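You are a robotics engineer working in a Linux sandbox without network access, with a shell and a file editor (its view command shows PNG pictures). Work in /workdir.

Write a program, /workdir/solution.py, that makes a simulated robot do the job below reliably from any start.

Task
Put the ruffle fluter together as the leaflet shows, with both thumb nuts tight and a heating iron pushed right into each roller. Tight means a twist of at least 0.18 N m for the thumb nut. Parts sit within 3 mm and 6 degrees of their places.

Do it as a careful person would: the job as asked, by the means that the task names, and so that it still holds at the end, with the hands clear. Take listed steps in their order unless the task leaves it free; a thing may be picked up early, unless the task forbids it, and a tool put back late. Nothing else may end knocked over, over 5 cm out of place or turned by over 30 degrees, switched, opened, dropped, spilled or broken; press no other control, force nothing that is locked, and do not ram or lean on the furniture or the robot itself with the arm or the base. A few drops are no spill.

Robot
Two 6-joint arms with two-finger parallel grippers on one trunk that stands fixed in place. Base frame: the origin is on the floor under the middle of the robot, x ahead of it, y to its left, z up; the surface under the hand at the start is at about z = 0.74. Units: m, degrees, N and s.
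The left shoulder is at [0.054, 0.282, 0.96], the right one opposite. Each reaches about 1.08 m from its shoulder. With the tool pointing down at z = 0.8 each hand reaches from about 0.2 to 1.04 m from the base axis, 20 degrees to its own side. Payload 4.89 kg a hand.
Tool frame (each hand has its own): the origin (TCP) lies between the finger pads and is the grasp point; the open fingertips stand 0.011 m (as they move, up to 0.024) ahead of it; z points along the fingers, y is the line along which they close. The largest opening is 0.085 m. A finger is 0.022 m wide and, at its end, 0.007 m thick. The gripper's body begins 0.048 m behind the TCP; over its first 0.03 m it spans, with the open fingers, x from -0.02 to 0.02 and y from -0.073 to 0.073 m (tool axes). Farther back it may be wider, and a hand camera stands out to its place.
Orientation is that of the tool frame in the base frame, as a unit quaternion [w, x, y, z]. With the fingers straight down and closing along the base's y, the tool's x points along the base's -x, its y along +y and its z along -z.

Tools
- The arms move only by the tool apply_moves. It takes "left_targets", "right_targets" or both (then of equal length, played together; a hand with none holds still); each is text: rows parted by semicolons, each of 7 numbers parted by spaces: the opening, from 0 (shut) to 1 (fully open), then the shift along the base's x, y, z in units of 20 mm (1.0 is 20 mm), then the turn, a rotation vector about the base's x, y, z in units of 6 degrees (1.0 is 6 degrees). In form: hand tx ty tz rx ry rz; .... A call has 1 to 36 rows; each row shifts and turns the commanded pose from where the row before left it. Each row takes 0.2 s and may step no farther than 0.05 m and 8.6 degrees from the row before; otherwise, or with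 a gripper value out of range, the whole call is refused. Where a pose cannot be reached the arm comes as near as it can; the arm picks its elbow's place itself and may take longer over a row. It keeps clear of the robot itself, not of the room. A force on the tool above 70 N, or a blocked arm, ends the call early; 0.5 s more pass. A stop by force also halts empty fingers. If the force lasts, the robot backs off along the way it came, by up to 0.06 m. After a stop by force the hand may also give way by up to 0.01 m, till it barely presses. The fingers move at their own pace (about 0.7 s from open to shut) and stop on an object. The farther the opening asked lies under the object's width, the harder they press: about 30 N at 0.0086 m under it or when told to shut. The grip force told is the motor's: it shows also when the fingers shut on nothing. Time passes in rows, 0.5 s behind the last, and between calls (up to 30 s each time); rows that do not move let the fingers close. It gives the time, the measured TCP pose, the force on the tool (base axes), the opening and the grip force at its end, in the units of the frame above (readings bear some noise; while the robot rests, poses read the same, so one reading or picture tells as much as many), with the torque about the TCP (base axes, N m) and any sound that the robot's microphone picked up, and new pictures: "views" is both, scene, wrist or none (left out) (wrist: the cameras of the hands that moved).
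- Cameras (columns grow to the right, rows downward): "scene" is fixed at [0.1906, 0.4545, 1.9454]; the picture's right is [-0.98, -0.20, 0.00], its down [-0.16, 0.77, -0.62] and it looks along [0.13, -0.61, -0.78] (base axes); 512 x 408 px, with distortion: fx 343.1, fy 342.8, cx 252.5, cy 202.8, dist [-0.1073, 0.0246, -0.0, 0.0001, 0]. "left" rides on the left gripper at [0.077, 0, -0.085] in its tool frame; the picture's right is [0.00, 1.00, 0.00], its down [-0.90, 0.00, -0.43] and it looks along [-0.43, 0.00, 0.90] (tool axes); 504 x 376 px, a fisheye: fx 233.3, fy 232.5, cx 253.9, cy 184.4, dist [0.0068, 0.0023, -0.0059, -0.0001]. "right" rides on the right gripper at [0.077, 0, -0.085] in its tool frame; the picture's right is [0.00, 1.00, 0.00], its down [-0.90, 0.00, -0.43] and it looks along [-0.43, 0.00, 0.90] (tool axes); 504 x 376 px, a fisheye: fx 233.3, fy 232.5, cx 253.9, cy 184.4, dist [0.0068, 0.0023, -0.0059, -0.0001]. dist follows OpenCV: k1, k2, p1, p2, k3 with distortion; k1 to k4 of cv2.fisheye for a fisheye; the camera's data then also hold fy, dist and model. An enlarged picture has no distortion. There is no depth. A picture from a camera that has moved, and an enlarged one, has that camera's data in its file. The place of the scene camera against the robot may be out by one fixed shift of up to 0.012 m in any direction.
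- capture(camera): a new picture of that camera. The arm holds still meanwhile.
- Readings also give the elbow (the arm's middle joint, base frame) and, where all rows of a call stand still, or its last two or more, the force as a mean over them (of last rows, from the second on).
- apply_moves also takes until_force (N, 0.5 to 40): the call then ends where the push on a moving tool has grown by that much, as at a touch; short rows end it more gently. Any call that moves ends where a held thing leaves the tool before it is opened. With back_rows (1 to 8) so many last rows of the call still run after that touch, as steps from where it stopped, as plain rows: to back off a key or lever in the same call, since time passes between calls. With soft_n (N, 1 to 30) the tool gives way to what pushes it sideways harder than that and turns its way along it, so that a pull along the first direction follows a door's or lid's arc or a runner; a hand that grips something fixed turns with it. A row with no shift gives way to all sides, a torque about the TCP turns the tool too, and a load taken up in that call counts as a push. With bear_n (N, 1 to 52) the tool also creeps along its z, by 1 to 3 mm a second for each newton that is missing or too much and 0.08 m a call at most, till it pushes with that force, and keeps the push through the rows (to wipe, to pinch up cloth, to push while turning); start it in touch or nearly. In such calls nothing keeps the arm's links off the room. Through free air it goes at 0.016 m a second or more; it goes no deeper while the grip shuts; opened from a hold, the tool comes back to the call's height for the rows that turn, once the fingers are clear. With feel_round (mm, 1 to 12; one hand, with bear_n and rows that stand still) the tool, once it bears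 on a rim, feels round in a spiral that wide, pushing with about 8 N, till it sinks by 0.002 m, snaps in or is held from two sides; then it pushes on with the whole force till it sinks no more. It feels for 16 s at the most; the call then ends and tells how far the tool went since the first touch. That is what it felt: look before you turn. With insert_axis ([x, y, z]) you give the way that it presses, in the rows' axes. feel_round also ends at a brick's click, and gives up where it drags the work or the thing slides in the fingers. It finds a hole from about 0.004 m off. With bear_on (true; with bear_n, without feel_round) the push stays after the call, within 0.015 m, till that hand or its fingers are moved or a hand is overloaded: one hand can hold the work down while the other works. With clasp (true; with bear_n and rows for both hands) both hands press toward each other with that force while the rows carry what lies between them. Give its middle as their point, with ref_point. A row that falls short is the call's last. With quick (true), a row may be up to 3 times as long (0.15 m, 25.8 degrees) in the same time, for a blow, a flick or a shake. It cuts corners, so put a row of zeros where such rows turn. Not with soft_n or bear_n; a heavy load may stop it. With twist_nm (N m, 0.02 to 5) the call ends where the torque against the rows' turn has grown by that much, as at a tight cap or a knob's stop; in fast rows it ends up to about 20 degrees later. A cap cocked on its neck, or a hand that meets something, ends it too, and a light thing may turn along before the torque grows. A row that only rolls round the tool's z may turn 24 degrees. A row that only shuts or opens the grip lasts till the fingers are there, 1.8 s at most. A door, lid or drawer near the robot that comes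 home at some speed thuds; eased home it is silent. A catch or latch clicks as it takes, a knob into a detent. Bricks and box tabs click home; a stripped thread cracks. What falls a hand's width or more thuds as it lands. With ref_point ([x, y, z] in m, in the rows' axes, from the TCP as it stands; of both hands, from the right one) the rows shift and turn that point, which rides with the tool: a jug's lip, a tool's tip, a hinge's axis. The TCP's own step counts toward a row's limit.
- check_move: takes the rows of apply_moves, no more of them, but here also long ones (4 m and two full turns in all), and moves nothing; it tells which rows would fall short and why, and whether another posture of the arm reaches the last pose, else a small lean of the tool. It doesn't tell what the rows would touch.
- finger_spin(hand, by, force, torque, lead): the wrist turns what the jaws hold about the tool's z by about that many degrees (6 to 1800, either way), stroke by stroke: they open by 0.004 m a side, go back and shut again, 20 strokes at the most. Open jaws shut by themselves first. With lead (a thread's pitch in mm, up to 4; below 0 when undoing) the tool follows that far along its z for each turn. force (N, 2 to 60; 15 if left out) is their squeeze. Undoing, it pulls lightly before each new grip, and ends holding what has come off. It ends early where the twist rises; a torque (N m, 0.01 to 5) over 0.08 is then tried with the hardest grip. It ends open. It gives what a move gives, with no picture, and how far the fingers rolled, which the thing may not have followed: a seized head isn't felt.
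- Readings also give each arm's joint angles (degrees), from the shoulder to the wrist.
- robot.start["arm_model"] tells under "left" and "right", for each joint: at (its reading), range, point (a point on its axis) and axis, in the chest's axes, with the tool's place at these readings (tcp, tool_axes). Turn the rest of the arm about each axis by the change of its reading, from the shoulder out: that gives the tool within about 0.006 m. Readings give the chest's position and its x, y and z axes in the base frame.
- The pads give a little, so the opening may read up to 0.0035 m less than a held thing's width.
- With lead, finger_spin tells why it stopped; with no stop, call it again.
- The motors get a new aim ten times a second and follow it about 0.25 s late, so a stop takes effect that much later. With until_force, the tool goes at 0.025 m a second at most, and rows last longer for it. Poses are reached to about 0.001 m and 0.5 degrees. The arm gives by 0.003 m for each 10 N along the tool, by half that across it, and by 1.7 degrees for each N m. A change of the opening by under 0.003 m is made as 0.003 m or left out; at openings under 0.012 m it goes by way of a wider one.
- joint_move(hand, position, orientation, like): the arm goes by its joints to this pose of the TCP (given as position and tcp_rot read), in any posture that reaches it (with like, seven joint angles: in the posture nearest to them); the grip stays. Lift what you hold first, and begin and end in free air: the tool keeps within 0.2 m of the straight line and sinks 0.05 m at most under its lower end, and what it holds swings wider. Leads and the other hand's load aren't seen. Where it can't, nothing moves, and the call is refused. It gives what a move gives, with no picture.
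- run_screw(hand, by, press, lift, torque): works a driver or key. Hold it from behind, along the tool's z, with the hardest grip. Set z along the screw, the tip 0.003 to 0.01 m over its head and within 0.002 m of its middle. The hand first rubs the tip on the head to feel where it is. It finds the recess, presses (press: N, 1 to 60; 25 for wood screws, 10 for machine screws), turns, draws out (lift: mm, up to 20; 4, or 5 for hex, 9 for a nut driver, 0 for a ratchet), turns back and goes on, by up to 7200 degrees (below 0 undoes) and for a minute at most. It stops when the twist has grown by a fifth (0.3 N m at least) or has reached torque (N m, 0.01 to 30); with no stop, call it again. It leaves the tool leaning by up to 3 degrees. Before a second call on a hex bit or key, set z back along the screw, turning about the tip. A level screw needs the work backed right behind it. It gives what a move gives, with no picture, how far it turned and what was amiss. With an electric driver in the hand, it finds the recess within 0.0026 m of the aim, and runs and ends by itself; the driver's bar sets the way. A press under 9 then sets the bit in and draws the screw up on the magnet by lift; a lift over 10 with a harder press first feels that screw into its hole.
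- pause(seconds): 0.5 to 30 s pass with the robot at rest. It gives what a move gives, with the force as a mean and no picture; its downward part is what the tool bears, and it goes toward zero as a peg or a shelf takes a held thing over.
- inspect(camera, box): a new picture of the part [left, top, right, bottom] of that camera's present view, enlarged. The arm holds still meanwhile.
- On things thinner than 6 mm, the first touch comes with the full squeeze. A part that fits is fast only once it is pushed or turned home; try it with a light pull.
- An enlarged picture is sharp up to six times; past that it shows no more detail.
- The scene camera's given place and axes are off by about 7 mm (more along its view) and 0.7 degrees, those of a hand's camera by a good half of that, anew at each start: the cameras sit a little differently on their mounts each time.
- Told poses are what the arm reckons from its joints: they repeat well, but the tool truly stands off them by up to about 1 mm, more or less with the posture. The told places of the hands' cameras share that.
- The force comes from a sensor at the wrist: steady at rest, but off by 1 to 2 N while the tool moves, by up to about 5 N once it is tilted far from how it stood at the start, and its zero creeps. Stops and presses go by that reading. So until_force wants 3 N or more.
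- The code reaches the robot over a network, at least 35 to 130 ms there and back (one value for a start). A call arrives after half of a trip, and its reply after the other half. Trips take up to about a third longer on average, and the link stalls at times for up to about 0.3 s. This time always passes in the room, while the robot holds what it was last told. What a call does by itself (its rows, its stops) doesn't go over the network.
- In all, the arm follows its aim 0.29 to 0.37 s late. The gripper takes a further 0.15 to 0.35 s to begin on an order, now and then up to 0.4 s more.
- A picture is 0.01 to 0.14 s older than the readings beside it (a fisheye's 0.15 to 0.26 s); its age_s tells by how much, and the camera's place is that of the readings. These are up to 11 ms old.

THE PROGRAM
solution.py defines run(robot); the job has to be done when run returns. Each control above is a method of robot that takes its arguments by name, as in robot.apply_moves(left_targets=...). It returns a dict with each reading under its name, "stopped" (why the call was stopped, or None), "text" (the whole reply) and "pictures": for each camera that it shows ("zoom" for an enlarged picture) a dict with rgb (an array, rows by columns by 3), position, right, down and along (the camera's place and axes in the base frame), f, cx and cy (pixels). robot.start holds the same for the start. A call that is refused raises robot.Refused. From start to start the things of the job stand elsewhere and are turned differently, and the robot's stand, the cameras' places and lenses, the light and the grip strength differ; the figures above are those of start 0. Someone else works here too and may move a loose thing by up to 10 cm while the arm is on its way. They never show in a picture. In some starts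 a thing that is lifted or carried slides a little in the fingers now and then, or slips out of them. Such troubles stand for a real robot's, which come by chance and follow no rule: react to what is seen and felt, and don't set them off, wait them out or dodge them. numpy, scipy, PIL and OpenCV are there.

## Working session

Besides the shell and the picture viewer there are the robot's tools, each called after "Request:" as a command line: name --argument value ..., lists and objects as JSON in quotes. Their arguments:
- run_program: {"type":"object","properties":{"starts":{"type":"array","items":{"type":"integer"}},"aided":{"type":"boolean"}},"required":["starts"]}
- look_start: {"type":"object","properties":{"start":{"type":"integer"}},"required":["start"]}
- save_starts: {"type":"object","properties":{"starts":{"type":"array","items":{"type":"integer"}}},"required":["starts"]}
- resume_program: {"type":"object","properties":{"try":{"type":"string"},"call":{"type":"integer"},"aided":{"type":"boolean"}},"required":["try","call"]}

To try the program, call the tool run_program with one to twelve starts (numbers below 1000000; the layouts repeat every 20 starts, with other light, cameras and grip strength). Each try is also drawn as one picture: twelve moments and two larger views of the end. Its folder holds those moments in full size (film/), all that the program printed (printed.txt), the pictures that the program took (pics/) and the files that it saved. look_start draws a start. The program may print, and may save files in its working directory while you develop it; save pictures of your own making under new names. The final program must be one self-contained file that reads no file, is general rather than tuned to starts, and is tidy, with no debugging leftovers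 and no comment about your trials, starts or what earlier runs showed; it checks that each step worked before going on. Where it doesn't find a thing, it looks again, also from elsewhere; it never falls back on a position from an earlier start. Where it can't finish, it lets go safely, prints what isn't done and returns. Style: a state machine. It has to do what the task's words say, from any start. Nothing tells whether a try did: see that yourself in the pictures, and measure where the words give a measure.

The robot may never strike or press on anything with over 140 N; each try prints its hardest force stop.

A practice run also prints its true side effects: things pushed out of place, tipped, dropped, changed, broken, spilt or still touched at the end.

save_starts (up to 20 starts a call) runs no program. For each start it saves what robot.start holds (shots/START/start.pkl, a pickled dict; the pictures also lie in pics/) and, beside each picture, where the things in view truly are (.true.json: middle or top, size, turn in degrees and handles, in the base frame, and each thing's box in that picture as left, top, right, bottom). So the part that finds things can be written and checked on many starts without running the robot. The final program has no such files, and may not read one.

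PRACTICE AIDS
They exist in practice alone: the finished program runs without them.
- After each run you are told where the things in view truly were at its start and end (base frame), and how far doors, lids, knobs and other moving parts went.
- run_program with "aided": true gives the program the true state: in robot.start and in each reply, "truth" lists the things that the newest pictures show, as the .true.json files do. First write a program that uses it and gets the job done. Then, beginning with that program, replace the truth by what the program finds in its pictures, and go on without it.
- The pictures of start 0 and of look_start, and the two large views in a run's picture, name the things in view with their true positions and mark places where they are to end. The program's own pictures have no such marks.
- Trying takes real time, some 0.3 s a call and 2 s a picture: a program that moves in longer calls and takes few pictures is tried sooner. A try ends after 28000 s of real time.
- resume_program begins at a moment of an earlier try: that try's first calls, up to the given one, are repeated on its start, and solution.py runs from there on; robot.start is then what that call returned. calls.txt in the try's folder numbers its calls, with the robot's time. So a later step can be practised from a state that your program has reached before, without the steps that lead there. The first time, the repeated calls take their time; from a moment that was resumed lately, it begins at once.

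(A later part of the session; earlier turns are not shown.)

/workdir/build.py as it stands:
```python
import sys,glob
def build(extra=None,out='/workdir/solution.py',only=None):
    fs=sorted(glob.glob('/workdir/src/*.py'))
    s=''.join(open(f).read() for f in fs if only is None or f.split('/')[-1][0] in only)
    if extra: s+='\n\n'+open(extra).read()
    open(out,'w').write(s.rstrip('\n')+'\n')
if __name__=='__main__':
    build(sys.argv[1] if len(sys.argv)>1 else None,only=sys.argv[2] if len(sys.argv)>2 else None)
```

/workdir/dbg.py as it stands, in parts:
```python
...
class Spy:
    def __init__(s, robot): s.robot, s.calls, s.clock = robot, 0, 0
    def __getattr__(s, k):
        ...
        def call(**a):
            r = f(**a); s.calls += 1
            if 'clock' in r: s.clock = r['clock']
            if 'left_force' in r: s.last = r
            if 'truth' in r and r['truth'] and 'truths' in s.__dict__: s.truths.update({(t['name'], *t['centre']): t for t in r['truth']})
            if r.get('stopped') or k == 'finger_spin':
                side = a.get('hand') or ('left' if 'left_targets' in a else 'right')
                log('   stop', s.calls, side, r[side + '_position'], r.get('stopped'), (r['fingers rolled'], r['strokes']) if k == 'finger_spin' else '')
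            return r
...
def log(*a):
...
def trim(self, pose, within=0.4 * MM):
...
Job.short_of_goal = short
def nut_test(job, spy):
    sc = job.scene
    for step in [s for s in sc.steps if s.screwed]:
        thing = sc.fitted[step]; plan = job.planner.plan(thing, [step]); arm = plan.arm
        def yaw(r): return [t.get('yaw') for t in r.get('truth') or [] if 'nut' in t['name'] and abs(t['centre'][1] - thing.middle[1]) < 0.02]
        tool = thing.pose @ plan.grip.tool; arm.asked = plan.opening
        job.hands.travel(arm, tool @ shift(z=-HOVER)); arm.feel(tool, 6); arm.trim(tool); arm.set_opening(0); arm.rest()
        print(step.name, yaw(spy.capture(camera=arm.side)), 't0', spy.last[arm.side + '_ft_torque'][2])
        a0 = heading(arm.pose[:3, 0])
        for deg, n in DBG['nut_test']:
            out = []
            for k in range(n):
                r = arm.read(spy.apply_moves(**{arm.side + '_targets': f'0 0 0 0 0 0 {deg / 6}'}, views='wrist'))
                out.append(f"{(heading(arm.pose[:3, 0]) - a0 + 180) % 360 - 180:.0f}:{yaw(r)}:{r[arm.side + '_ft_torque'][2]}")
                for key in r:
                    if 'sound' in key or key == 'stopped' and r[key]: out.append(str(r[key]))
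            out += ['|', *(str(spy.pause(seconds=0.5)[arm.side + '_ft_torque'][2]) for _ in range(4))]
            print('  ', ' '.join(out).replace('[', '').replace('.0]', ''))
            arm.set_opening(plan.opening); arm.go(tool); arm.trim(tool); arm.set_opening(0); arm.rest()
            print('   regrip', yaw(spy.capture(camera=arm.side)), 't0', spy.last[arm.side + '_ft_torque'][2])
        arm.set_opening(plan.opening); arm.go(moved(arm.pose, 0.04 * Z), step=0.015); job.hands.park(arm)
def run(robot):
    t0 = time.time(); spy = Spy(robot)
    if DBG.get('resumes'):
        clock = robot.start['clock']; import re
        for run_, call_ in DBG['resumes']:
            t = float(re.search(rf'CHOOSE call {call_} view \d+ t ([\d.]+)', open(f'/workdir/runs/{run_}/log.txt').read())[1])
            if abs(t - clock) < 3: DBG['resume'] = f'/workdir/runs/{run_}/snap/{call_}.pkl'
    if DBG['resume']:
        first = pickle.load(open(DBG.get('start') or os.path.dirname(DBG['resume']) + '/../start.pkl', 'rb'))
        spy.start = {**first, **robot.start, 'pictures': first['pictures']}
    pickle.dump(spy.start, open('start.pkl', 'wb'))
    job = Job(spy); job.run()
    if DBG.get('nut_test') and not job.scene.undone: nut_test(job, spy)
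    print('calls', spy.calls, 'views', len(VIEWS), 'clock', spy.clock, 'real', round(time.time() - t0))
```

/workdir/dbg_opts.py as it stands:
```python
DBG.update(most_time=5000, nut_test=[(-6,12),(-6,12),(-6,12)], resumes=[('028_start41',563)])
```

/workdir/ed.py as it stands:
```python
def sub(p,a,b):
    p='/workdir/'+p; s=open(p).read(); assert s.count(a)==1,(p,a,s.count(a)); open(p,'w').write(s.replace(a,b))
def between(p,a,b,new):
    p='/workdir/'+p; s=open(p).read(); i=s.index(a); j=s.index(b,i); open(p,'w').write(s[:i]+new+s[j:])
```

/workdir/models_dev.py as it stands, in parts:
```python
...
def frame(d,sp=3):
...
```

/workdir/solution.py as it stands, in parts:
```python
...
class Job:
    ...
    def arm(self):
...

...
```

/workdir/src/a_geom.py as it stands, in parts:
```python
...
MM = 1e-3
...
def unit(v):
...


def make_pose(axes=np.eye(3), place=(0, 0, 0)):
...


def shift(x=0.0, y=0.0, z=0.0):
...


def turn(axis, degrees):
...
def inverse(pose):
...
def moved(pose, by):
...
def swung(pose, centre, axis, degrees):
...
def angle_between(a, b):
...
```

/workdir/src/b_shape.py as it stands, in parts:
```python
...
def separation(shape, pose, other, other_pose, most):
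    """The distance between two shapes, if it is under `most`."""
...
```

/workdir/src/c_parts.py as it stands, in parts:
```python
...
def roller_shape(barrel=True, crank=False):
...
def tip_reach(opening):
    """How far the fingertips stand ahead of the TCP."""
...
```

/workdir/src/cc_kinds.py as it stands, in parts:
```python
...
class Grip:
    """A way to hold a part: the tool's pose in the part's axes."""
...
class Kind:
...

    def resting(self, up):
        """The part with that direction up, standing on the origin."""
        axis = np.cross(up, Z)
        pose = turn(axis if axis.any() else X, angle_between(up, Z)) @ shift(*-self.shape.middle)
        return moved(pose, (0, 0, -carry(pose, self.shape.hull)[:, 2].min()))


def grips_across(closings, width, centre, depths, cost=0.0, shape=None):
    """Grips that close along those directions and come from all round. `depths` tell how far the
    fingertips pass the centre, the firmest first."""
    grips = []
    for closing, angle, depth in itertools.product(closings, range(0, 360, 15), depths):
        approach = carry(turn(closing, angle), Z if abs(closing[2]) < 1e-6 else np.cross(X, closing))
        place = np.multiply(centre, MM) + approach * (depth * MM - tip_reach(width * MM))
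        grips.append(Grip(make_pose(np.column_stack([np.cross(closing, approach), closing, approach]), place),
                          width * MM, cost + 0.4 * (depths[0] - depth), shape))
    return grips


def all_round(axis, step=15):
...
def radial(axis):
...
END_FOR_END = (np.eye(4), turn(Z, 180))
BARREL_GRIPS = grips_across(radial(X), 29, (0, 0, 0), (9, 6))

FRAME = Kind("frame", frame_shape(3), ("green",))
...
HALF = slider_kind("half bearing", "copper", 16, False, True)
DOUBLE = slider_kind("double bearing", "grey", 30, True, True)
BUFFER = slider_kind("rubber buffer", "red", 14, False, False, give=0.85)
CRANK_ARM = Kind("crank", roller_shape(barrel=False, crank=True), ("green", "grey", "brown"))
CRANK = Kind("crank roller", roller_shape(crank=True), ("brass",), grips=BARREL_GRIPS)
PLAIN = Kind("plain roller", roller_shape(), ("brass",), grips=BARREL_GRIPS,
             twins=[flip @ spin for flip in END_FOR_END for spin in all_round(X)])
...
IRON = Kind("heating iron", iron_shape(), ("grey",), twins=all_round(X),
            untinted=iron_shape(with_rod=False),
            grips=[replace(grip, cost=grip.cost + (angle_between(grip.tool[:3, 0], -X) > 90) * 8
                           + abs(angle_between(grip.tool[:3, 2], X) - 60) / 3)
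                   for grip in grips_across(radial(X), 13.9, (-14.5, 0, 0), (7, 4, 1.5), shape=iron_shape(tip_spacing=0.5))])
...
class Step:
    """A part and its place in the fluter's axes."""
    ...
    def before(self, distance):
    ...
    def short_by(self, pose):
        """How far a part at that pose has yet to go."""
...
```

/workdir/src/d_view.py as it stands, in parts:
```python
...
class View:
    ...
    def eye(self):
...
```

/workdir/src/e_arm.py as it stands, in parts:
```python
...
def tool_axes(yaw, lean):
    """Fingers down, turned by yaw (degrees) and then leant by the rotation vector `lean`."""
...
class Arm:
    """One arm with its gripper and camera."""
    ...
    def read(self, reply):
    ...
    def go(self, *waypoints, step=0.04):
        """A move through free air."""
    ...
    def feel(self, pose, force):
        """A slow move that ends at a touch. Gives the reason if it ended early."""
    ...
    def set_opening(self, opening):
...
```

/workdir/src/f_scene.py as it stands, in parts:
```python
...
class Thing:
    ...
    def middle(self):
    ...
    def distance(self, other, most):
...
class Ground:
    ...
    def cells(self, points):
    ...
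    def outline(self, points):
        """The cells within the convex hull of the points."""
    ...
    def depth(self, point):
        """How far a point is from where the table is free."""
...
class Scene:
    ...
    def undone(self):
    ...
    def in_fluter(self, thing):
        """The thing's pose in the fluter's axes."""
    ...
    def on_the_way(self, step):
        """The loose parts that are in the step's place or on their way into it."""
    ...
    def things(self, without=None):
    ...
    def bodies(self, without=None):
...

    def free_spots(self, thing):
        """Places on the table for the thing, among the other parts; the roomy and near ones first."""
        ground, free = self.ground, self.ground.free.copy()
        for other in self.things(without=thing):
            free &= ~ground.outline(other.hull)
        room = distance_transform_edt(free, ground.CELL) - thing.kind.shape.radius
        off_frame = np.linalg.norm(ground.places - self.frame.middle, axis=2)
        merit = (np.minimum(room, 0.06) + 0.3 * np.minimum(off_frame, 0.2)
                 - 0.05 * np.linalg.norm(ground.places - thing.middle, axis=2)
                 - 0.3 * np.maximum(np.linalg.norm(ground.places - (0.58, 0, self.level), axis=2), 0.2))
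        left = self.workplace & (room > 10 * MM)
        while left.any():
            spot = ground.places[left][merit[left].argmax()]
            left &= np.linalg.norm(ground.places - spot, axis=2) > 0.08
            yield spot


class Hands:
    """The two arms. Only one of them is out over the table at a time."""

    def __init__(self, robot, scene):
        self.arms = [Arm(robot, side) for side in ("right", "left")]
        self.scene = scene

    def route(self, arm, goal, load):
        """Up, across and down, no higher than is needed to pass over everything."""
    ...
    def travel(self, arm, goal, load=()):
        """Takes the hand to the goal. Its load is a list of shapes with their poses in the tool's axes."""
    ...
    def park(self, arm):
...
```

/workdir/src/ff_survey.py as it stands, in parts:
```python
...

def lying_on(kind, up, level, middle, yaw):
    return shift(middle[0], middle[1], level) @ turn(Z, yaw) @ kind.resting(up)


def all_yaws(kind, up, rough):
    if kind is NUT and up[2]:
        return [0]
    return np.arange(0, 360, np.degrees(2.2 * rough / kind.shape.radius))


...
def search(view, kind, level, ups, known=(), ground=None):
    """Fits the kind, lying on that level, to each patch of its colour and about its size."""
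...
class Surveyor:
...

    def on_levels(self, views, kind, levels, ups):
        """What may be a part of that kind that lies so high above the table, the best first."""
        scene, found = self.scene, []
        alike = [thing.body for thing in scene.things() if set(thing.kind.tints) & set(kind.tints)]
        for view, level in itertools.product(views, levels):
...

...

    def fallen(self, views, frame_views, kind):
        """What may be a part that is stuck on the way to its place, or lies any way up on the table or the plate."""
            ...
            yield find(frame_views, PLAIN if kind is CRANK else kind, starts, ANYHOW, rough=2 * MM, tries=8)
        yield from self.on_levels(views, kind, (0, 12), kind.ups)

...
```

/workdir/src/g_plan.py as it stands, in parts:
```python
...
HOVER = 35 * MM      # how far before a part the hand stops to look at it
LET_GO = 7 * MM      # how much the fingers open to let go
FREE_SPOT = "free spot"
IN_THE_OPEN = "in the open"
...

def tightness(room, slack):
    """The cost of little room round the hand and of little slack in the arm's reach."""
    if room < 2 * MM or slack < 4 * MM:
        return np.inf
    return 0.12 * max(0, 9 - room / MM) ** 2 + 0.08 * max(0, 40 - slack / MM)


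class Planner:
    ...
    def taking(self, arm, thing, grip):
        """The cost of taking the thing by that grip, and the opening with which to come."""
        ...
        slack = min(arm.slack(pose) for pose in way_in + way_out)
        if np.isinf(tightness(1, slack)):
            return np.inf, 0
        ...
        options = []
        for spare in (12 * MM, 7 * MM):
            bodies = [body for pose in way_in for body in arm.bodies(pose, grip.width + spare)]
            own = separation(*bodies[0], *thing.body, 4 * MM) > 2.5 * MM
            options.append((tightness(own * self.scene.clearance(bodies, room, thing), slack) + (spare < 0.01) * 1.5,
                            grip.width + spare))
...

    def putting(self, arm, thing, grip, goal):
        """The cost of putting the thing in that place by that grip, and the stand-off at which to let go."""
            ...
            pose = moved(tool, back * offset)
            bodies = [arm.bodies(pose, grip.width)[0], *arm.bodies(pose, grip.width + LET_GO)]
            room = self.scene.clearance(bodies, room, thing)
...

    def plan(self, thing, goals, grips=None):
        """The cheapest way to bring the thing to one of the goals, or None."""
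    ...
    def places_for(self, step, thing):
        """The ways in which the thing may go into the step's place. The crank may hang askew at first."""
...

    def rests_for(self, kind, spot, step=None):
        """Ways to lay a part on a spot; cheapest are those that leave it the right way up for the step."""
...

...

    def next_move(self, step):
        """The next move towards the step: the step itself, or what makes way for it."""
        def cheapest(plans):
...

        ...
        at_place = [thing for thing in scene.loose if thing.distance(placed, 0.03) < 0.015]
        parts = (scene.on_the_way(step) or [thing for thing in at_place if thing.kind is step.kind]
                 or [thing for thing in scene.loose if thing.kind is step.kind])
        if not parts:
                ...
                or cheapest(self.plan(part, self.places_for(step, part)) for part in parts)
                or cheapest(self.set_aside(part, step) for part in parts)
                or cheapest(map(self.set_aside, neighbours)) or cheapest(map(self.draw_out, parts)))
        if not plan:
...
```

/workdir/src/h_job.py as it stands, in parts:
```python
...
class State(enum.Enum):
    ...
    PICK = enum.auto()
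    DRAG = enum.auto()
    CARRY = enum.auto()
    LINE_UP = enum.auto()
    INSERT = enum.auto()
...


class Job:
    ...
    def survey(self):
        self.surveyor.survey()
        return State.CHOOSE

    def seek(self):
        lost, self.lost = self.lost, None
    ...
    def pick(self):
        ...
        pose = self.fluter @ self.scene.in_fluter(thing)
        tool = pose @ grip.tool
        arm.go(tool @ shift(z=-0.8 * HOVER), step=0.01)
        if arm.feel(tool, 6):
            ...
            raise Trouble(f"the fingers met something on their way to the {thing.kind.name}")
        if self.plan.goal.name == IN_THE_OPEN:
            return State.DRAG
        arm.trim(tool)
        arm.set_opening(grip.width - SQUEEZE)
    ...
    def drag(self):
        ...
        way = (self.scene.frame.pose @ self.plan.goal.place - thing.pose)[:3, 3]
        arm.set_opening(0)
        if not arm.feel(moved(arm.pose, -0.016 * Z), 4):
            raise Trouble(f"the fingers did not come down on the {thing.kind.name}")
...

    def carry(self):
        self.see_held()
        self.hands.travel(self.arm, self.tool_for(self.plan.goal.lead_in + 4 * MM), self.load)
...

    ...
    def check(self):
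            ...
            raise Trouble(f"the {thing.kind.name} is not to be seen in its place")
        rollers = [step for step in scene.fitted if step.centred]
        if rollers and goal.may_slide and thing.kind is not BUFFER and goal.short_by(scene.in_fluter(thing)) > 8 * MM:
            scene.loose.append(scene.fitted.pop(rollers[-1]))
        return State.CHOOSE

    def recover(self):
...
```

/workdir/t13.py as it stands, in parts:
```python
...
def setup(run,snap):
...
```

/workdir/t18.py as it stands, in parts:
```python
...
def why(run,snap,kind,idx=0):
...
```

View /workdir/v/a.png

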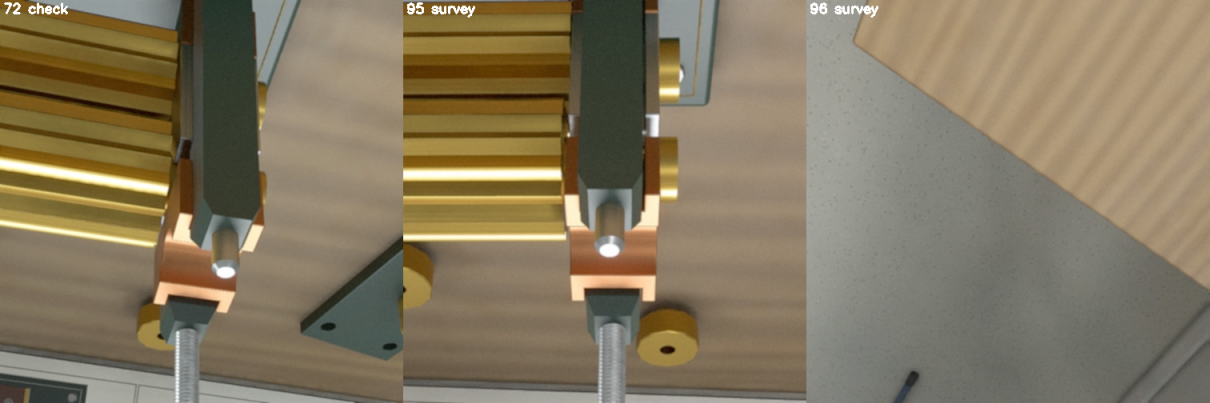

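```bash
cd /workdir && python3 - <<'E'
from ed import *
sub('src/cc_kinds.py','''BARREL_GRIPS = grips_across(radial(X), 29, (0, 0, 0), (9, 6))
''','''BARREL_GRIPS = [grip for x in (0, -18, 18, -35, 35)
                for grip in grips_across(radial(X), 29, (x, 0, 0), (9, 6, 3), cost=abs(x) / 2)]
''')
E
python3 build.py dbg.py; cat > t30.py <<'E'
from t18 import *
import time
for snap in (237,255,280,304,328):
    sc=why('028_start50',snap,CRANK)
    sc,h,pl=setup('028_start50',snap); t0=time.time()
    try:
        p=pl.next_move(sc.undone[0]); print(' ->',p.arm.side,p.thing.kind.name,p.goal.name,np.round(p.grip.tool[:3,3]/MM),round(p.cost,1),round(time.time()-t0,1))
    except Trouble as e: print(e)
E
python3 t30.py; cat dev.py | head -30; grep -n "def gripper_shape" -A32 src/c_parts.py
```

```text
028_start50 crank roller in F [ 23.3 -26.1  20.5] yaw -64
   4.6 right 21 163 29 slack 79 ground 32.3 frame 4.6
   4.6 left 21 163 29 slack 69 ground 32.3 frame 4.6
   3.1 right 34 -178 29 slack 16 ground 29.3 frame 3.1
   3.1 left 34 -178 29 slack 38 ground 29.3 frame 3.1
   3.1 left 34 -178 29 slack 38 ground 29.3 frame 3.1
   3.0 left 34 -178 29 slack 27 ground 29.0 frame 3.0
 -> left thumb nut free spot [ 0.  0. 29.] 0.0 18.3
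028_start50 crank roller in F [ 23.3 -26.1  20.5] yaw -64
   4.6 right 21 163 29 slack 79 ground 32.3 frame 4.6
   4.6 left 21 163 29 slack 69 ground 32.3 frame 4.6
   3.1 right 34 -178 29 slack 16 ground 29.3 frame 3.1
   3.1 left 34 -178 29 slack 38 ground 29.3 frame 3.1
   3.1 left 34 -178 29 slack 38 ground 29.3 frame 3.1
   3.0 left 34 -178 29 slack 27 ground 29.0 frame 3.0
 -> right crank roller in the open [ -2. -35.  29.] 80.0 23.8
028_start50 crank roller in F [ 41.6 -56.2  20.3] yaw -64
   12.2 left 1 70 29 slack 91 ground 48.7 frame 12.2
   10.4 right 15 27 29 slack 129 ground 44.8 frame 10.4
   10.4 left 15 27 29 slack 103 ground 44.8 frame 10.4
   10.4 left 15 27 29 slack 99 ground 44.8 frame 10.4
   9.9 right 1 70 29 slack 129 ground 48.7 frame 9.9
   9.9 left 1 70 29 slack 129 ground 48.7 frame 9.9
 -> left crank roller crank roller [ 30. -15.   8.] 37.6 14.7
028_start50 crank roller in F [ 26.7 -28.9  20.3] yaw -64
   4.9 right 21 161 29 slack 86 ground 32.9 frame 4.9
   4.9 left 21 161 29 slack 70 ground 32.9 frame 4.9
   3.3 right 33 -179 29 slack 7 ground 29.6 frame 3.3
   3.3 left 33 -179 29 slack 29 ground 29.6 frame 3.3
   3.3 left 33 -179 29 slack 29 ground 29.6 frame 3.3
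   2.1 right 21 161 29 slack 87 ground 27.3 frame 2.1
 -> right crank roller in the open [  3. -40.  26.] 79.2 24.1
028_start50 crank roller in F [ 39.2 -47.4  20.7] yaw -62
   10.7 right 15 30 29 slack 127 ground 45.5 frame 10.7
   10.7 left 15 30 29 slack 102 ground 45.5 frame 10.7
   10.7 left 15 30 29 slack 102 ground 45.5 frame 10.7
   9.5 right 30 29 29 slack 125 ground 42.2 frame 9.5
   9.5 left 30 29 29 slack 74 ground 42.2 frame 9.5
   9.5 left 30 29 29 slack 74 ground 42.2 frame 9.5
the crank roller cannot be taken where it lies
import glob,pickle,time,sys
for _f in sorted(glob.glob('/workdir/src/*.py')): exec(compile(open(_f).read(),_f,'exec'))
from tl import tiles
from truth import truth
def draw(view,items,scale=1,gain=1.4):
    im=(255*(view.rgb[:,:,::-1]/255.)**(1/gain)).astype(np.uint8).copy()
    im=cv2.resize(im,None,fx=scale,fy=scale,interpolation=cv2.INTER_CUBIC)
    for shape,pose in items:
        m=match_edges(view,shape,pose,2); e=m.errors(pose,view.pose)
        for p,ok in zip(view.project(carry(pose,m.points)),(np.abs(e)<1.2)&(m.weights>0.3)):
            cv2.circle(im,tuple(np.round(((p+.5)*scale-.5)*16).astype(int)),12,(0,255,0) if ok else (0,0,255),-1,cv2.LINE_AA,4)
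    return im
def grid(ims,cols):
    h=max(i.shape[0] for i in ims); w=max(i.shape[1] for i in ims)
    ims=[cv2.copyMakeBorder(i,0,h-i.shape[0],0,w-i.shape[1],cv2.BORDER_CONSTANT) for i in ims]
    while len(ims)%cols: ims.append(np.zeros_like(ims[0]))
    return np.vstack([np.hstack(ims[i:i+cols]) for i in range(0,len(ims),cols)])
147:def gripper_shape(opening_mm, as_seen=False):
148-    """The room that the gripper needs, or the gripper as its own camera sees it."""
149-    shape = Shape(5)
150-    half, tip = opening_mm / 2, tip_reach(opening_mm * MM) / MM
151-    driver = np.interp(opening_mm, (0, 42, 85), (57, 63, 64)), np.interp(opening_mm, (0, 42, 85), (-64, -76, -88))
152-
153-    def link(width, *joints):
154-        shape.solid([(x, side * y + dy, z + dz) for y, z in joints for x in (-width, width)
155-                     for dy, dz in ((-6.5, 0), (0, 6.5), (6.5, 0), (0, -6.5))])
156-
157-    for side in (-1, 1):
158-        shape.solid([(sx * x, side * y, z) for sx in (-1, 1) for y in (half, half + 7)
159-                     for x, z in ((8, tip), (11, tip - 3), (11, tip - 38))])
160-        shape.block((-8, 8), (side * (half + 7), side * (half + 14)), (tip - 45, tip - 6))
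161-        link(19.5, (12.7, -77), (half + 9, tip - 44))
162-        link(14, (half + 9, tip - 44), (half + 27, tip - 51))
163-        link(14, (half + 27, tip - 51), driver)
164-    palm = (21, -54 if as_seen else -48), (44, -82), (60, -100)
165-    shape.solid([(x, side * y, z) for x in (-19.5, 19.5) for side in (-1, 1) for y, z in palm])
166-    shape.rod((0, 0, -96), (0, 0, -290), 41)
167-    shape.block((-56, -29), (-18, 18), (-118, -79))
168-    if not as_seen:
169-        shape.block((64, 101), (-15, 15), (-119, -87))
170-    return shape.finish()
171-
172-
173-@functools.lru_cache(maxsize=None)
174-def joint_shape():
175-    """Room for a joint of the wrist."""
176-    shape = Shape(5)
177-    shape.solid([np.roll((0, a * 34, b * 55), k) for a in (-1, 1) for b in (-1, 1) for k in range(3)])
178-    return shape.finish()
179-
```

```bash
cd /workdir && python3 - <<'E'
from ed import *
sub('src/cc_kinds.py','''CRANK = Kind("crank roller", roller_shape(crank=True), ("brass",), grips=BARREL_GRIPS)
''','''CRANK = Kind("crank roller", roller_shape(crank=True), ("brass",), grips=BARREL_GRIPS,
             ups=(unit(Z + 0.147 * X), unit(Y + 0.25 * Z), unit(0.25 * Z - Y)))
''')
between('src/f_scene.py','    def free_spots(self','class Hands','''    def free_spots(self, thing):
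        """Spots on the table for the thing, among the other parts; the roomy and near ones first.
        Gives for each the ways (direction up, pose) in which the thing fits there."""
        kind, ground, free = thing.kind, self.ground, self.ground.free.copy()
        for other in self.things(without=thing):
            free &= ~ground.outline(other.hull)
        room = distance_transform_edt(free, ground.CELL)
        off_frame = np.linalg.norm(ground.places - self.frame.middle, axis=2)
        merit = (np.minimum(room - kind.shape.radius, 0.06) + 0.3 * np.minimum(off_frame, 0.2)
                 - 0.05 * np.linalg.norm(ground.places - thing.middle, axis=2)
                 - 0.3 * np.maximum(np.linalg.norm(ground.places - (0.58, 0, self.level), axis=2), 0.2))
        left = self.workplace & (room > 25 * MM)
        while left.any():
            spot = ground.places[left][merit[left].argmax()]
            left &= np.linalg.norm(ground.places - spot, axis=2) > 0.08
            ways = [(up, kind.lying(up, self.level, spot, yaw)) for up in kind.ups for yaw in range(0, 360, 45)]
            ways = [way for way in ways if room[tuple(ground.cells(carry(way[1], kind.shape.ribs)).T)].min() > 12 * MM]
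            if ways:
                yield ways


''')
between('src/cc_kinds.py','    def resting(self','def grips_across','''    def lying(self, up, level, middle, yaw):
        """The pose of the part at rest on that level, with that direction up."""
        axis = np.cross(up, Z)
        pose = turn(Z, yaw) @ turn(axis if axis.any() else X, angle_between(up, Z)) @ shift(*-self.shape.middle)
        return moved(pose, (*middle[:2], level - carry(pose, self.shape.hull)[:, 2].min()))


''')
between('src/ff_survey.py','def lying_on(','def all_yaws','')
s=open('src/ff_survey.py').read().replace('lying_on(kind, ','kind.lying('); open('src/ff_survey.py','w').write(s)
between('src/ff_survey.py','    def on_levels(','    def fallen(','''    def on_levels(self, views, kind, levels, any_way_up=False):
        """What may be a part of that kind that lies so high above the table, the best first."""
        scene, kind, found = self.scene, PLAIN if kind is CRANK else kind, []
        ups = kind.ups if any_way_up else kind.ups[:kind.usual]
        alike = [thing.body for thing in scene.things() if set(thing.kind.tints) & set(kind.tints)]
        for view, level in itertools.product(views, levels):
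            view.hiders = [view.gripper, *scene.bodies()]
            found += search(view, kind, scene.level + level * MM, ups, alike, scene.ground)
        return sorted(found, key=lambda thing: -thing.quality)

    def lying_as_usual(self, views, kind):
        yield from self.on_levels(views, kind, [{IRON: 27, PLAIN: 15, CRANK: 15}.get(kind, 0)])

''')
sub('src/ff_survey.py','self.on_levels(views, kind, (0, 12), kind.ups)','self.on_levels(views, kind, (0, 12), any_way_up=True)')
between('src/g_plan.py','    def rests_for(','    def next_move','''    def rests_for(self, thing, step=None):
        """For a few spots in turn, the ways to lay the thing there; cheapest are those that leave it the
        right way up for the step."""
        kind, to_frame = thing.kind, inverse(self.scene.frame.pose)
        wanted = [(step.place @ twin)[2, :3] for twin in kind.twins] if step else kind.ups[:kind.usual]
        spins = all_round(X) if kind in (PLAIN, IRON) else [np.eye(4)]
        for ways in itertools.islice(self.scene.free_spots(thing), 4):
            yield [Step(FREE_SPOT, kind, to_frame @ pose @ spin, 30 * MM, 2 * MM,
                        cost=min(angle_between(up, good) for good in wanted) / 3) for up, pose in ways for spin in spins]

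    def rest_for_held(self, arm, thing, grip):
        """A place on the table for a part that is already held by that grip, or None."""
        for rests in self.rests_for(thing):
            tilts = [angle_between(-Z, (rest.place @ grip.tool)[:3, 2]) for rest in rests]
            costs = {rest: rest.cost + (tilt / 25) ** 2 + self.putting(arm, thing, grip, rest)[0]
                     for rest, tilt in zip(rests, tilts) if tilt < min(tilts) + 30}
            if np.isfinite(min(costs.values())):
                return min(costs, key=costs.get)
        return None

    def set_aside(self, thing, step=None):
        return next(filter(None, (self.plan(thing, rests) for rests in self.rests_for(thing, step))), None)

    def with_fingertips(self, thing, goals):
        """A plan to move the thing by setting the shut fingers on its top."""
        hull, presses = thing.hull, []
        top = hull[hull[:, 2] > hull[:, 2].max() - 2 * MM].mean(0)
        leans = (0, 0), *itertools.product((12, 25, 40), range(0, 360, 45))
        for yaw, (lean, side) in itertools.product(range(0, 360, 30), leans):
            axes = tool_axes(yaw, np.radians(lean) * carry(turn(Z, side), X))
            place = top + (5 + lean / 4) * MM * Z - tip_reach(0) * axes[:, 2]
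            presses.append(Grip(inverse(thing.pose) @ make_pose(axes, place), 0))
        return goals and self.plan(thing, goals, presses)

    def draw_out(self, thing):
        """A plan to drag a thing clear that is too hemmed in to be gripped."""
        def room(by):
            there = Thing(thing.kind, moved(thing.pose, by + 2 * MM * Z))
            return min(there.distance(other, 0.02) for other in scene.things(without=thing))

        scene, goals = self.scene, []
        for way in (carry(spin, 0.04 * X) for spin in all_round(Z, 30)):
            free = scene.ground.depth(thing.middle + way) == 0
            if free and min(room(share * way) for share in (0.1, 0.25, 0.5, 0.75, 1)) > min(room(0 * way), MM) - MM / 2:
                outward = np.linalg.norm((thing.middle + way - scene.frame.middle)[:2])
                goals.append(Step(IN_THE_OPEN, thing.kind, inverse(scene.frame.pose) @ moved(thing.pose, way), 30 * MM,
                                  cost=(0.3 - outward - room(way)) / (3 * MM)))
        return self.with_fingertips(thing, goals)

''')
sub('src/g_plan.py','''        parts = (scene.on_the_way(step) or [thing for thing in at_place if thing.kind is step.kind]
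''','''        begun = scene.on_the_way(step)
        parts = (begun or [thing for thing in at_place if thing.kind is step.kind]
''')
sub('src/g_plan.py','''                or cheapest(self.set_aside(part, step) for part in parts)
''','''                or cheapest(self.with_fingertips(part, self.places_for(step, part)) for part in begun if step.may_slide)
                or cheapest(self.set_aside(part, step) for part in parts)
''')
sub('src/g_plan.py','''        for spare in (12 * MM, 7 * MM):
''','''        for spare in (12 * MM, 7 * MM) if grip.width else (0,):
''')
sub('src/g_plan.py','''*arm.bodies(pose, grip.width + LET_GO)]''','''*arm.bodies(pose, grip.width and grip.width + LET_GO)]''')
sub('src/h_job.py','''        if self.plan.goal.name == IN_THE_OPEN:
            return State.DRAG
''','''        if not grip.width:
            return State.PRESS if under_way else State.DRAG
''')
sub('src/h_job.py','''    DRAG = enum.auto()
''','''    DRAG = enum.auto()
    PRESS = enum.auto()
''')
sub('src/h_job.py','''        arm.set_opening(0)
        if not arm.feel(moved(arm.pose, -0.016''','''        if not arm.feel(moved(arm.pose, -0.016''')
sub('src/h_job.py','''    def carry(self):
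''','''    def press(self):
        """Pushes a part down that has stuck in its fork."""
        start, short = self.arm.pose, self.plan.goal.short_by(self.scene.in_fluter(self.plan.thing))
        self.arm.feel(moved(start, (short + 0.01) * self.way_in), 12)
        self.arm.go(start @ shift(z=-HOVER), step=0.01)
        return State.CHECK

    def carry(self):
''')
between('src/h_job.py','''        rollers = [step for step''','''        return State.CHOOSE

    def recover''','''        rollers = [step for step in scene.fitted if step.centred]
        stuck = goal.short_by(scene.in_fluter(thing)) > (8 if self.plan.grip.width else 2.5) * MM
        if stuck and rollers and goal.may_slide and thing.kind is not BUFFER:
            scene.loose.append(scene.fitted.pop(rollers[-1]))
''')
E
grep -n "lying_on\|resting\|free_spots\|rests_for" src/*.py t13.py t18.py; python3 build.py dbg.py; cat > t30.py <<'E'
from t18 import *
import time
for run,snap in [('028_start50',s) for s in (237,255,280,304,328)]+[('028_start49',327),('023_start117',506),('023_start113',1117)]:
    sc,h,pl=setup(run,snap); t0=time.time()
    try:
        p=pl.next_move(sc.undone[0]); print(snap,' ->',p.arm.side,p.thing.kind.name,p.goal.name,np.round(p.grip.tool[:3,3]/MM),np.round(p.grip.tool[:3,0],2),round(p.cost,1),round(time.time()-t0,1), np.round((sc.frame.pose@p.goal.place)[:3,3],3),np.round(p.goal.place[2,:3],2),p.stand_off)
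    except Trouble as e: print(e)
E
python3 t30.py
```

```text
src/f_scene.py:126:    def free_spots(self, thing):
src/g_plan.py:104:    def rests_for(self, thing, step=None):
src/g_plan.py:110:        for ways in itertools.islice(self.scene.free_spots(thing), 4):
src/g_plan.py:116:        for rests in self.rests_for(thing):
src/g_plan.py:125:        return next(filter(None, (self.plan(thing, rests) for rests in self.rests_for(thing, step))), None)
237  -> left crank roller free spot [-28.  -9.  15.] [-0.87  0.25 -0.43] 27.1 25.1 [ 0.505 -0.101  0.762] [0.15 0.   0.99] 0.002
255  -> left crank roller free spot [-28.  -9.  15.] [-0.87  0.25 -0.43] 27.1 22.1 [ 0.505 -0.101  0.762] [0.15 0.   0.99] 0.002
280  -> left crank roller crank roller [ 30. -15.   8.] [ 0.97 -0.22  0.13] 37.6 15.9 [0.651 0.029 0.791] [0. 0. 1.] 0.0
304  -> left crank roller in the open [  3. -40.  26.] [-0.84 -0.29 -0.46] 80.1 87.3 [ 0.606 -0.016  0.768] [-0.01 -0.71  0.7 ] 0.0
328  -> right crank roller free spot [ 40. -12.  12.] [ 0.97  0.18 -0.18] 25.3 29.2 [ 0.505 -0.139  0.762] [0.15 0.   0.99] 0.0
327  -> left half bearing left upper half bearing [ -5.  -2. -31.] [ 0.01  1.   -0.05] 9.4 6.6 [0.7   0.088 0.836] [ 0.  0. -1.] 0.0059999999999999915
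506  -> left half bearing in the open [-0.  0. 45.] [ 0.64 -0.77  0.  ] 53.8 5.7 [0.796 0.089 0.738] [-0.  0.  1.] 0.0
1117  -> left heating iron in the open [-22.  -1.  39.] [ 0.06 -1.   -0.  ] 58.0 14.4 [ 0.858 -0.036  0.745] [-0.02 -0.    1.  ] 0.0
```

```bash
cd /workdir && python3 - <<'E'
from ed import *
sub('src/g_plan.py','place = top + (5 + lean / 4) * MM * Z','place = top + lean / 4 * MM * Z')
sub('src/g_plan.py','''        return goals and self.plan(thing, goals, presses)''','''        return goals and self.plan(thing, [replace(goal, may_slide=0) for goal in goals], presses)''')
sub('src/g_plan.py','''            own = separation(*bodies[0], *thing.body, 4 * MM) > 2.5 * MM''','''            own = not grip.width or separation(*bodies[0], *thing.body, 4 * MM) > 2.5 * MM''')
sub('src/h_job.py','''        tool = pose @ grip.tool
        arm.go(tool @ shift(z=-0.8''','''        tool = moved(pose @ grip.tool, (0 if grip.width else 5 * MM) * Z)
        arm.go(tool @ shift(z=-0.8''')
sub('src/h_job.py','''stuck and rollers and goal.may_slide and thing.kind is not BUFFER:''','''stuck and rollers and thing.kind in (HALF, DOUBLE):''')
E
python3 build.py dbg.py; cat > t30.py <<'E'
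from t18 import *
import time
for run,snap in [('028_start49',327),('023_start117',506),('023_start113',1117)]:
    sc,h,pl=setup(run,snap); t0=time.time()
    try:
        p=pl.next_move(sc.undone[0]); print(snap,' ->',p.arm.side,p.thing.kind.name,p.goal.name,np.round(p.grip.tool[:3,3]/MM),np.round(p.grip.tool[:3,0],2),round(p.cost,1),round(time.time()-t0,1), np.round((sc.frame.pose@p.goal.place)[:3,3],3),np.round(p.goal.place[2,:3],2),p.stand_off)
    except Trouble as e: print(e)
sc,h,pl=setup('028_start50',304); t=[t for t in sc.loose if t.kind is CRANK][0]
for g in CRANK.grips:
    if angle_between(-Z,(t.pose@g.tool)[:3,2])<62:
        for a in h.arms:
            c=pl.taking(a,t,g)
            if np.isfinite(c[0]): print(a.side,np.round(g.tool[:3,3]/MM),np.round(g.tool[:3,2],2),c)
E
python3 t30.py
```

```text
the half bearing cannot be taken where it lies
506  -> left half bearing in the open [-5.  2. 42.] [ 0.92 -0.34  0.21] 54.3 6.8 [0.796 0.089 0.738] [-0.  0.  1.] 0.0
1117  -> left heating iron in the open [-22.  -1.  34.] [ 0.06 -1.   -0.  ] 57.9 13.2 [ 0.858 -0.036  0.745] [-0.02 -0.    1.  ] 0.0
left [-45.  -9.  15.] [ 0.5   0.43 -0.75] (np.float64(4.925781062847455), 0.041)
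right [-40.  -8.  15.] [ 0.26  0.48 -0.84] (np.float64(5.7326273799142715), 0.041)
left [-40.  -8.  15.] [ 0.26  0.48 -0.84] (np.float64(5.7326273799142715), 0.041)
right [-40. -10.  17.] [ 0.26  0.48 -0.84] (np.float64(2.031569867225371), 0.041)
left [-40. -10.  17.] [ 0.26  0.48 -0.84] (np.float64(2.031569867225371), 0.041)
right [-45.  -9.  15.] [ 0.5   0.43 -0.75] (np.float64(6.706381078306649), 0.041)
left [-45.  -9.  15.] [ 0.5   0.43 -0.75] (np.float64(4.925781062847474), 0.041)
```

```bash
cd /workdir && grep -n "def frame_shape" -A26 src/c_parts.py; python3 - <<'E'
from ed import *
sub('src/g_plan.py','''def tightness(room, slack):
    """The cost of little room round the hand and of little slack in the arm's reach."""
    if room < 2 * MM or slack < 4 * MM:
''','''def tightness(grip, room, slack):
    """The cost of little room round the hand and of little slack in the arm's reach. Shut fingers
    only ever feel their way, and may graze."""
    if room < (2 if grip.width else 0.2) * MM or slack < 4 * MM:
''')
s=open('src/g_plan.py').read().replace('tightness(1, ','tightness(grip, 1, ').replace('tightness(own','tightness(grip, own').replace('tightness(room','tightness(grip, room'); open('src/g_plan.py','w').write(s)
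sub('src/g_plan.py','''    def draw_out(self''','''    def press_home(self, thing, step):
        """A plan to push a part down that has stuck in its fork."""
        goal = self.places_for(step, thing)[0]
        thing.pose = self.scene.frame.pose @ goal.before(goal.short_by(self.scene.in_fluter(thing)))
        return self.with_fingertips(thing, [goal])

    def draw_out(self''')
sub('src/g_plan.py','self.with_fingertips(part, self.places_for(step, part)) for','self.press_home(part, step) for')
E
python3 build.py dbg.py; sed -i '/^sc,h,pl=setup(.028_start50/,$d' t30.py; python3 t30.py
```

```text
7:def frame_shape(spacing):
8-    shape = Shape(spacing)
9-
10-    def ring(x0, x1, y0, y1, z):
11-        return [(x0, y0, z), (x1, y0, z), (x1, y1, z), (x0, y1, z)]
12-
13-    shape.block((-85, 85), (-70, 46), (0, 11.5))
14-    shape.path(ring(-84.7, 84.7, -69.6, 45.6, 11.5), closed=True)
15-    shape.path(ring(-80, 80, -65, 41, 12), closed=True, line=True)
16-    for side in (-1, 1):
17-        x = side * FORK
18-        for y in (-57, 33):
19-            shape.arc(np.array([side * 73, y, 13.1]), X, Y, 3.7)
20-        shape.block((x - 6, x + 6), (-25, 25), (12, 33.8))
21-        shape.path(ring(x - 6, x + 6, -25, 25, 12), closed=True)
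22-        shape.path(ring(x - 6, x + 6, -12, 12, 33.8), closed=True)
23-        for rear in (-1, 1):
24-            foot = ring(x - 5.95, x + 5.95, rear * 12, rear * 25, 33.8)
25-            neck = ring(x - 5.95, x + 5.95, rear * 12, rear * 25, 104.8)
26-            head = ring(x - 4.05, x + 4.05, rear * 14, rear * 25, 108.8)
27-            shape.solid(foot + neck + head)
28-            shape.path(neck[3:] + neck[:3])
29-            shape.path(head, closed=True)
30-            for k in range(4):
31-                shape.path([foot[k] if k < 2 else (*foot[k][:2], 12), neck[k], head[k]])
32-        for px, py, foot, tip in ((x, STUD, 108.8, STUD_TOP - 0.2), (x, -STUD, 108.8, 117.8),
33-                                  (side * 20, -45, 12, 29.9)):
327  -> left half bearing left upper half bearing [ -5.   0. -26.] [0. 1. 0.] 15.4 5.8 [0.7   0.088 0.836] [ 0.  0. -1.] 0.0
506  -> left half bearing in the open [-5.  2. 42.] [ 0.92 -0.34  0.21] 54.3 6.1 [0.796 0.089 0.738] [-0.  0.  1.] 0.0
1117  -> left heating iron in the open [-22.  -1.  34.] [ 0.06 -1.   -0.  ] 57.9 14.6 [ 0.858 -0.036  0.745] [-0.02 -0.    1.  ] 0.0
```

```bash
cd /workdir && python3 - <<'E'
from ed import *
between('dbg.py',"def nut_test(job, spy):","def run(robot):","""_wrench = Arm.wrench
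def wrench(self, enough):
    seen, play = [], self.play
    def spy_play(*a, **k):
        r = play(*a, **k); seen.append(self.twist); return r
    self.play = spy_play; most = _wrench(self, enough); del self.play
    log('   wrench', round(most, 2), seen[1:-1], 'grip', self.robot.grip); return most
Arm.wrench = wrench
def nut_test(job, spy):
    sc = job.scene
    for step in [s for s in sc.steps if s.screwed]:
        thing = sc.fitted[step]; plan = job.planner.plan(thing, [step]); arm = plan.arm
        tool = thing.pose @ plan.grip.tool; arm.asked = plan.opening
        job.hands.travel(arm, tool @ shift(z=-HOVER)); arm.feel(tool, 6); arm.trim(tool); arm.rest(); z = arm.twist; arm.set_opening(0); out = []
        for k in range(4):
            arm.play([swung(arm.pose, arm.pose[:3, 3], Z, -6)]); out.append(round(arm.twist - z, 2))
        print('nut test', step.name, *out)
        arm.set_opening(plan.opening); arm.go(moved(arm.pose, 0.04 * Z), step=0.015)
    for arm in job.hands.arms: job.hands.park(arm)
""")
sub('dbg.py',"            if 'left_force' in r: s.last = r\n","            if 'left_force' in r: s.last = r; g = max(r['left_grasp_force'], r['right_grasp_force']); s.grip = g if g > 5 else s.grip\n")
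sub('dbg.py',"s.robot, s.calls, s.clock = robot, 0, 0","s.robot, s.calls, s.clock, s.grip = robot, 0, 0, 0")
E
echo "DBG.update(most_time=5000, nut_test=True, resumes=[('028_start49',327),('028_start50',255)])" > dbg_opts.py; python3 build.py dbg.py
```

```text
(no output)
```

Request:
resume_program --try "028_start49" --call 327

```text
start 49: the program ran to its end; ended at 4628 s after 1957 calls; force stops 0; side effects: none; picture: runs/032_start49/film.png
truly, at the start (base frame, m): half bearing middle [0.602, 0.05, 0.748], turned -64.0 degrees; half bearing middle [0.541, 0.173, 0.748], turned -73.0 degrees; double bearing middle [0.792, 0.086, 0.755], turned 50.0 degrees; rubber buffer middle [0.484, 0.399, 0.747], turned -90.0 degrees; half bearing middle [0.838, 0.355, 0.748], turned 44.0 degrees; half bearing middle [0.673, 0.154, 0.748], turned -120.0 degrees; double bearing middle [0.794, 0.406, 0.755], turned -45.0 degrees; rubber buffer middle [0.504, 0.045, 0.747], turned -5.0 degrees; crank roller middle [0.512, -0.132, 0.755], turned 169.0 degrees; plain roller middle [0.763, -0.206, 0.784], turned -68.0 degrees; heating iron middle [0.806, -0.172, 0.774], turned -68.0 degrees; heating iron middle [0.847, -0.155, 0.774], turned -68.0 degrees; fluter yoke middle [0.804, 0.219, 0.753], turned 164.0 degrees; feed block middle [0.576, -0.023, 0.767], turned -76.0 degrees; thumb nut middle [0.866, 0.108, 0.748], turned -59.0 degrees; thumb nut middle [0.826, 0.005, 0.748], turned -149.0 degrees
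truly, at the end (base frame, m): half bearing middle [0.7, 0.088, 0.782], turned -90.0 degrees; half bearing middle [0.7, -0.028, 0.782], turned 90.0 degrees; double bearing middle [0.7, -0.028, 0.805], turned 90.0 degrees; rubber buffer middle [0.7, 0.088, 0.842], turned -90.0 degrees; half bearing middle [0.7, -0.028, 0.828], turned -90.0 degrees; half bearing middle [0.7, 0.088, 0.828], turned 90.0 degrees; double bearing middle [0.7, 0.088, 0.805], turned -90.0 degrees; rubber buffer middle [0.7, -0.028, 0.842], turned 90.0 degrees; crank roller middle [0.7, 0.01, 0.779], turned -90.0 degrees; plain roller middle [0.7, 0.029, 0.819], turned -90.0 degrees; heating iron middle [0.7, 0.064, 0.819], turned -90.0 degrees; heating iron middle [0.7, 0.064, 0.789], turned -90.0 degrees; fluter yoke middle [0.701, 0.031, 0.863], turned -90.0 degrees; feed block middle [0.655, 0.031, 0.779], turned 90.0 degrees; thumb nut middle [0.719, 0.088, 0.864], turned 48.0 degrees; thumb nut middle [0.719, -0.028, 0.864], turned 3.0 degrees
PICK: the plain roller is not where it was seen
LINE_UP: the plain roller does not show in the fingers
The fluter is put together.
nut test left thumb nut 0.16 0.16 0.1 0.0
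nut test right thumb nut 0.06 -0.03 0.21 0.23
calls 1957 views 248 clock 4628.2 real 5364
```

Request:
resume_program --try "028_start50" --call 255

```text
start 50: the program ran to its end; ended at 2221 s after 793 calls; force stops 0; side effects: none; picture: runs/033_start50/film.png
truly, at the start (base frame, m): half bearing middle [0.783, 0.088, 0.748], turned -169.0 degrees; half bearing middle [0.478, 0.179, 0.748], turned -111.0 degrees; double bearing middle [0.413, 0.285, 0.755], turned -51.0 degrees; rubber buffer middle [0.759, 0.388, 0.747], turned 12.0 degrees; half bearing middle [0.517, 0.119, 0.748], turned 86.0 degrees; half bearing middle [0.465, 0.085, 0.748], turned -81.0 degrees; double bearing middle [0.844, 0.223, 0.755], turned -173.0 degrees; rubber buffer middle [0.495, 0.302, 0.747], turned 30.0 degrees; crank roller middle [0.668, -0.099, 0.755], turned 5.0 degrees; plain roller middle [0.643, -0.249, 0.784], turned -87.0 degrees; heating iron middle [0.695, -0.231, 0.774], turned -87.0 degrees; heating iron middle [0.74, -0.229, 0.774], turned -87.0 degrees; fluter yoke middle [0.691, 0.219, 0.753], turned -97.0 degrees; feed block middle [0.796, 0.151, 0.767], turned -165.0 degrees; thumb nut middle [0.728, 0.052, 0.748], turned -45.0 degrees; thumb nut middle [0.804, -0.039, 0.748], turned -19.0 degrees
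truly, at the end (base frame, m): half bearing middle [0.65, 0.088, 0.782], turned 90.0 degrees; half bearing middle [0.65, 0.088, 0.828], turned 90.0 degrees; double bearing middle [0.65, -0.028, 0.805], turned 90.0 degrees; rubber buffer middle [0.65, 0.088, 0.842], turned 90.0 degrees; half bearing middle [0.65, -0.028, 0.782], turned 90.0 degrees; half bearing middle [0.65, -0.028, 0.828], turned -90.0 degrees; double bearing middle [0.65, 0.088, 0.805], turned 90.0 degrees; rubber buffer middle [0.65, -0.028, 0.842], turned -90.0 degrees; crank roller middle [0.649, 0.01, 0.779], turned -90.0 degrees; plain roller middle [0.65, 0.029, 0.819], turned 90.0 degrees; heating iron middle [0.65, 0.064, 0.819], turned -90.0 degrees; heating iron middle [0.65, 0.065, 0.789], turned -90.0 degrees; fluter yoke middle [0.651, 0.031, 0.863], turned 90.0 degrees; feed block middle [0.604, 0.029, 0.779], turned -90.0 degrees; thumb nut middle [0.669, -0.028, 0.864], turned 144.0 degrees; thumb nut middle [0.669, 0.088, 0.864], turned 70.0 degrees
CHECK: the crank roller is not to be seen in its place
INSERT: the half bearing does not go in
CARRY: the left hand was stopped: stopped in row 5 (left hand): the held thing left the tool; the commanded pose is now the measured one
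PICK: the left hand was stopped: stopped in row 4 (left hand): the held thing left the tool; the commanded pose is now the measured one
The fluter is put together.
nut test left thumb nut 0.23 0.5 0.38 0.27
nut test right thumb nut 0.35 0.28 0.27 0.14
calls 793 views 126 clock 2220.6 real 1709
```

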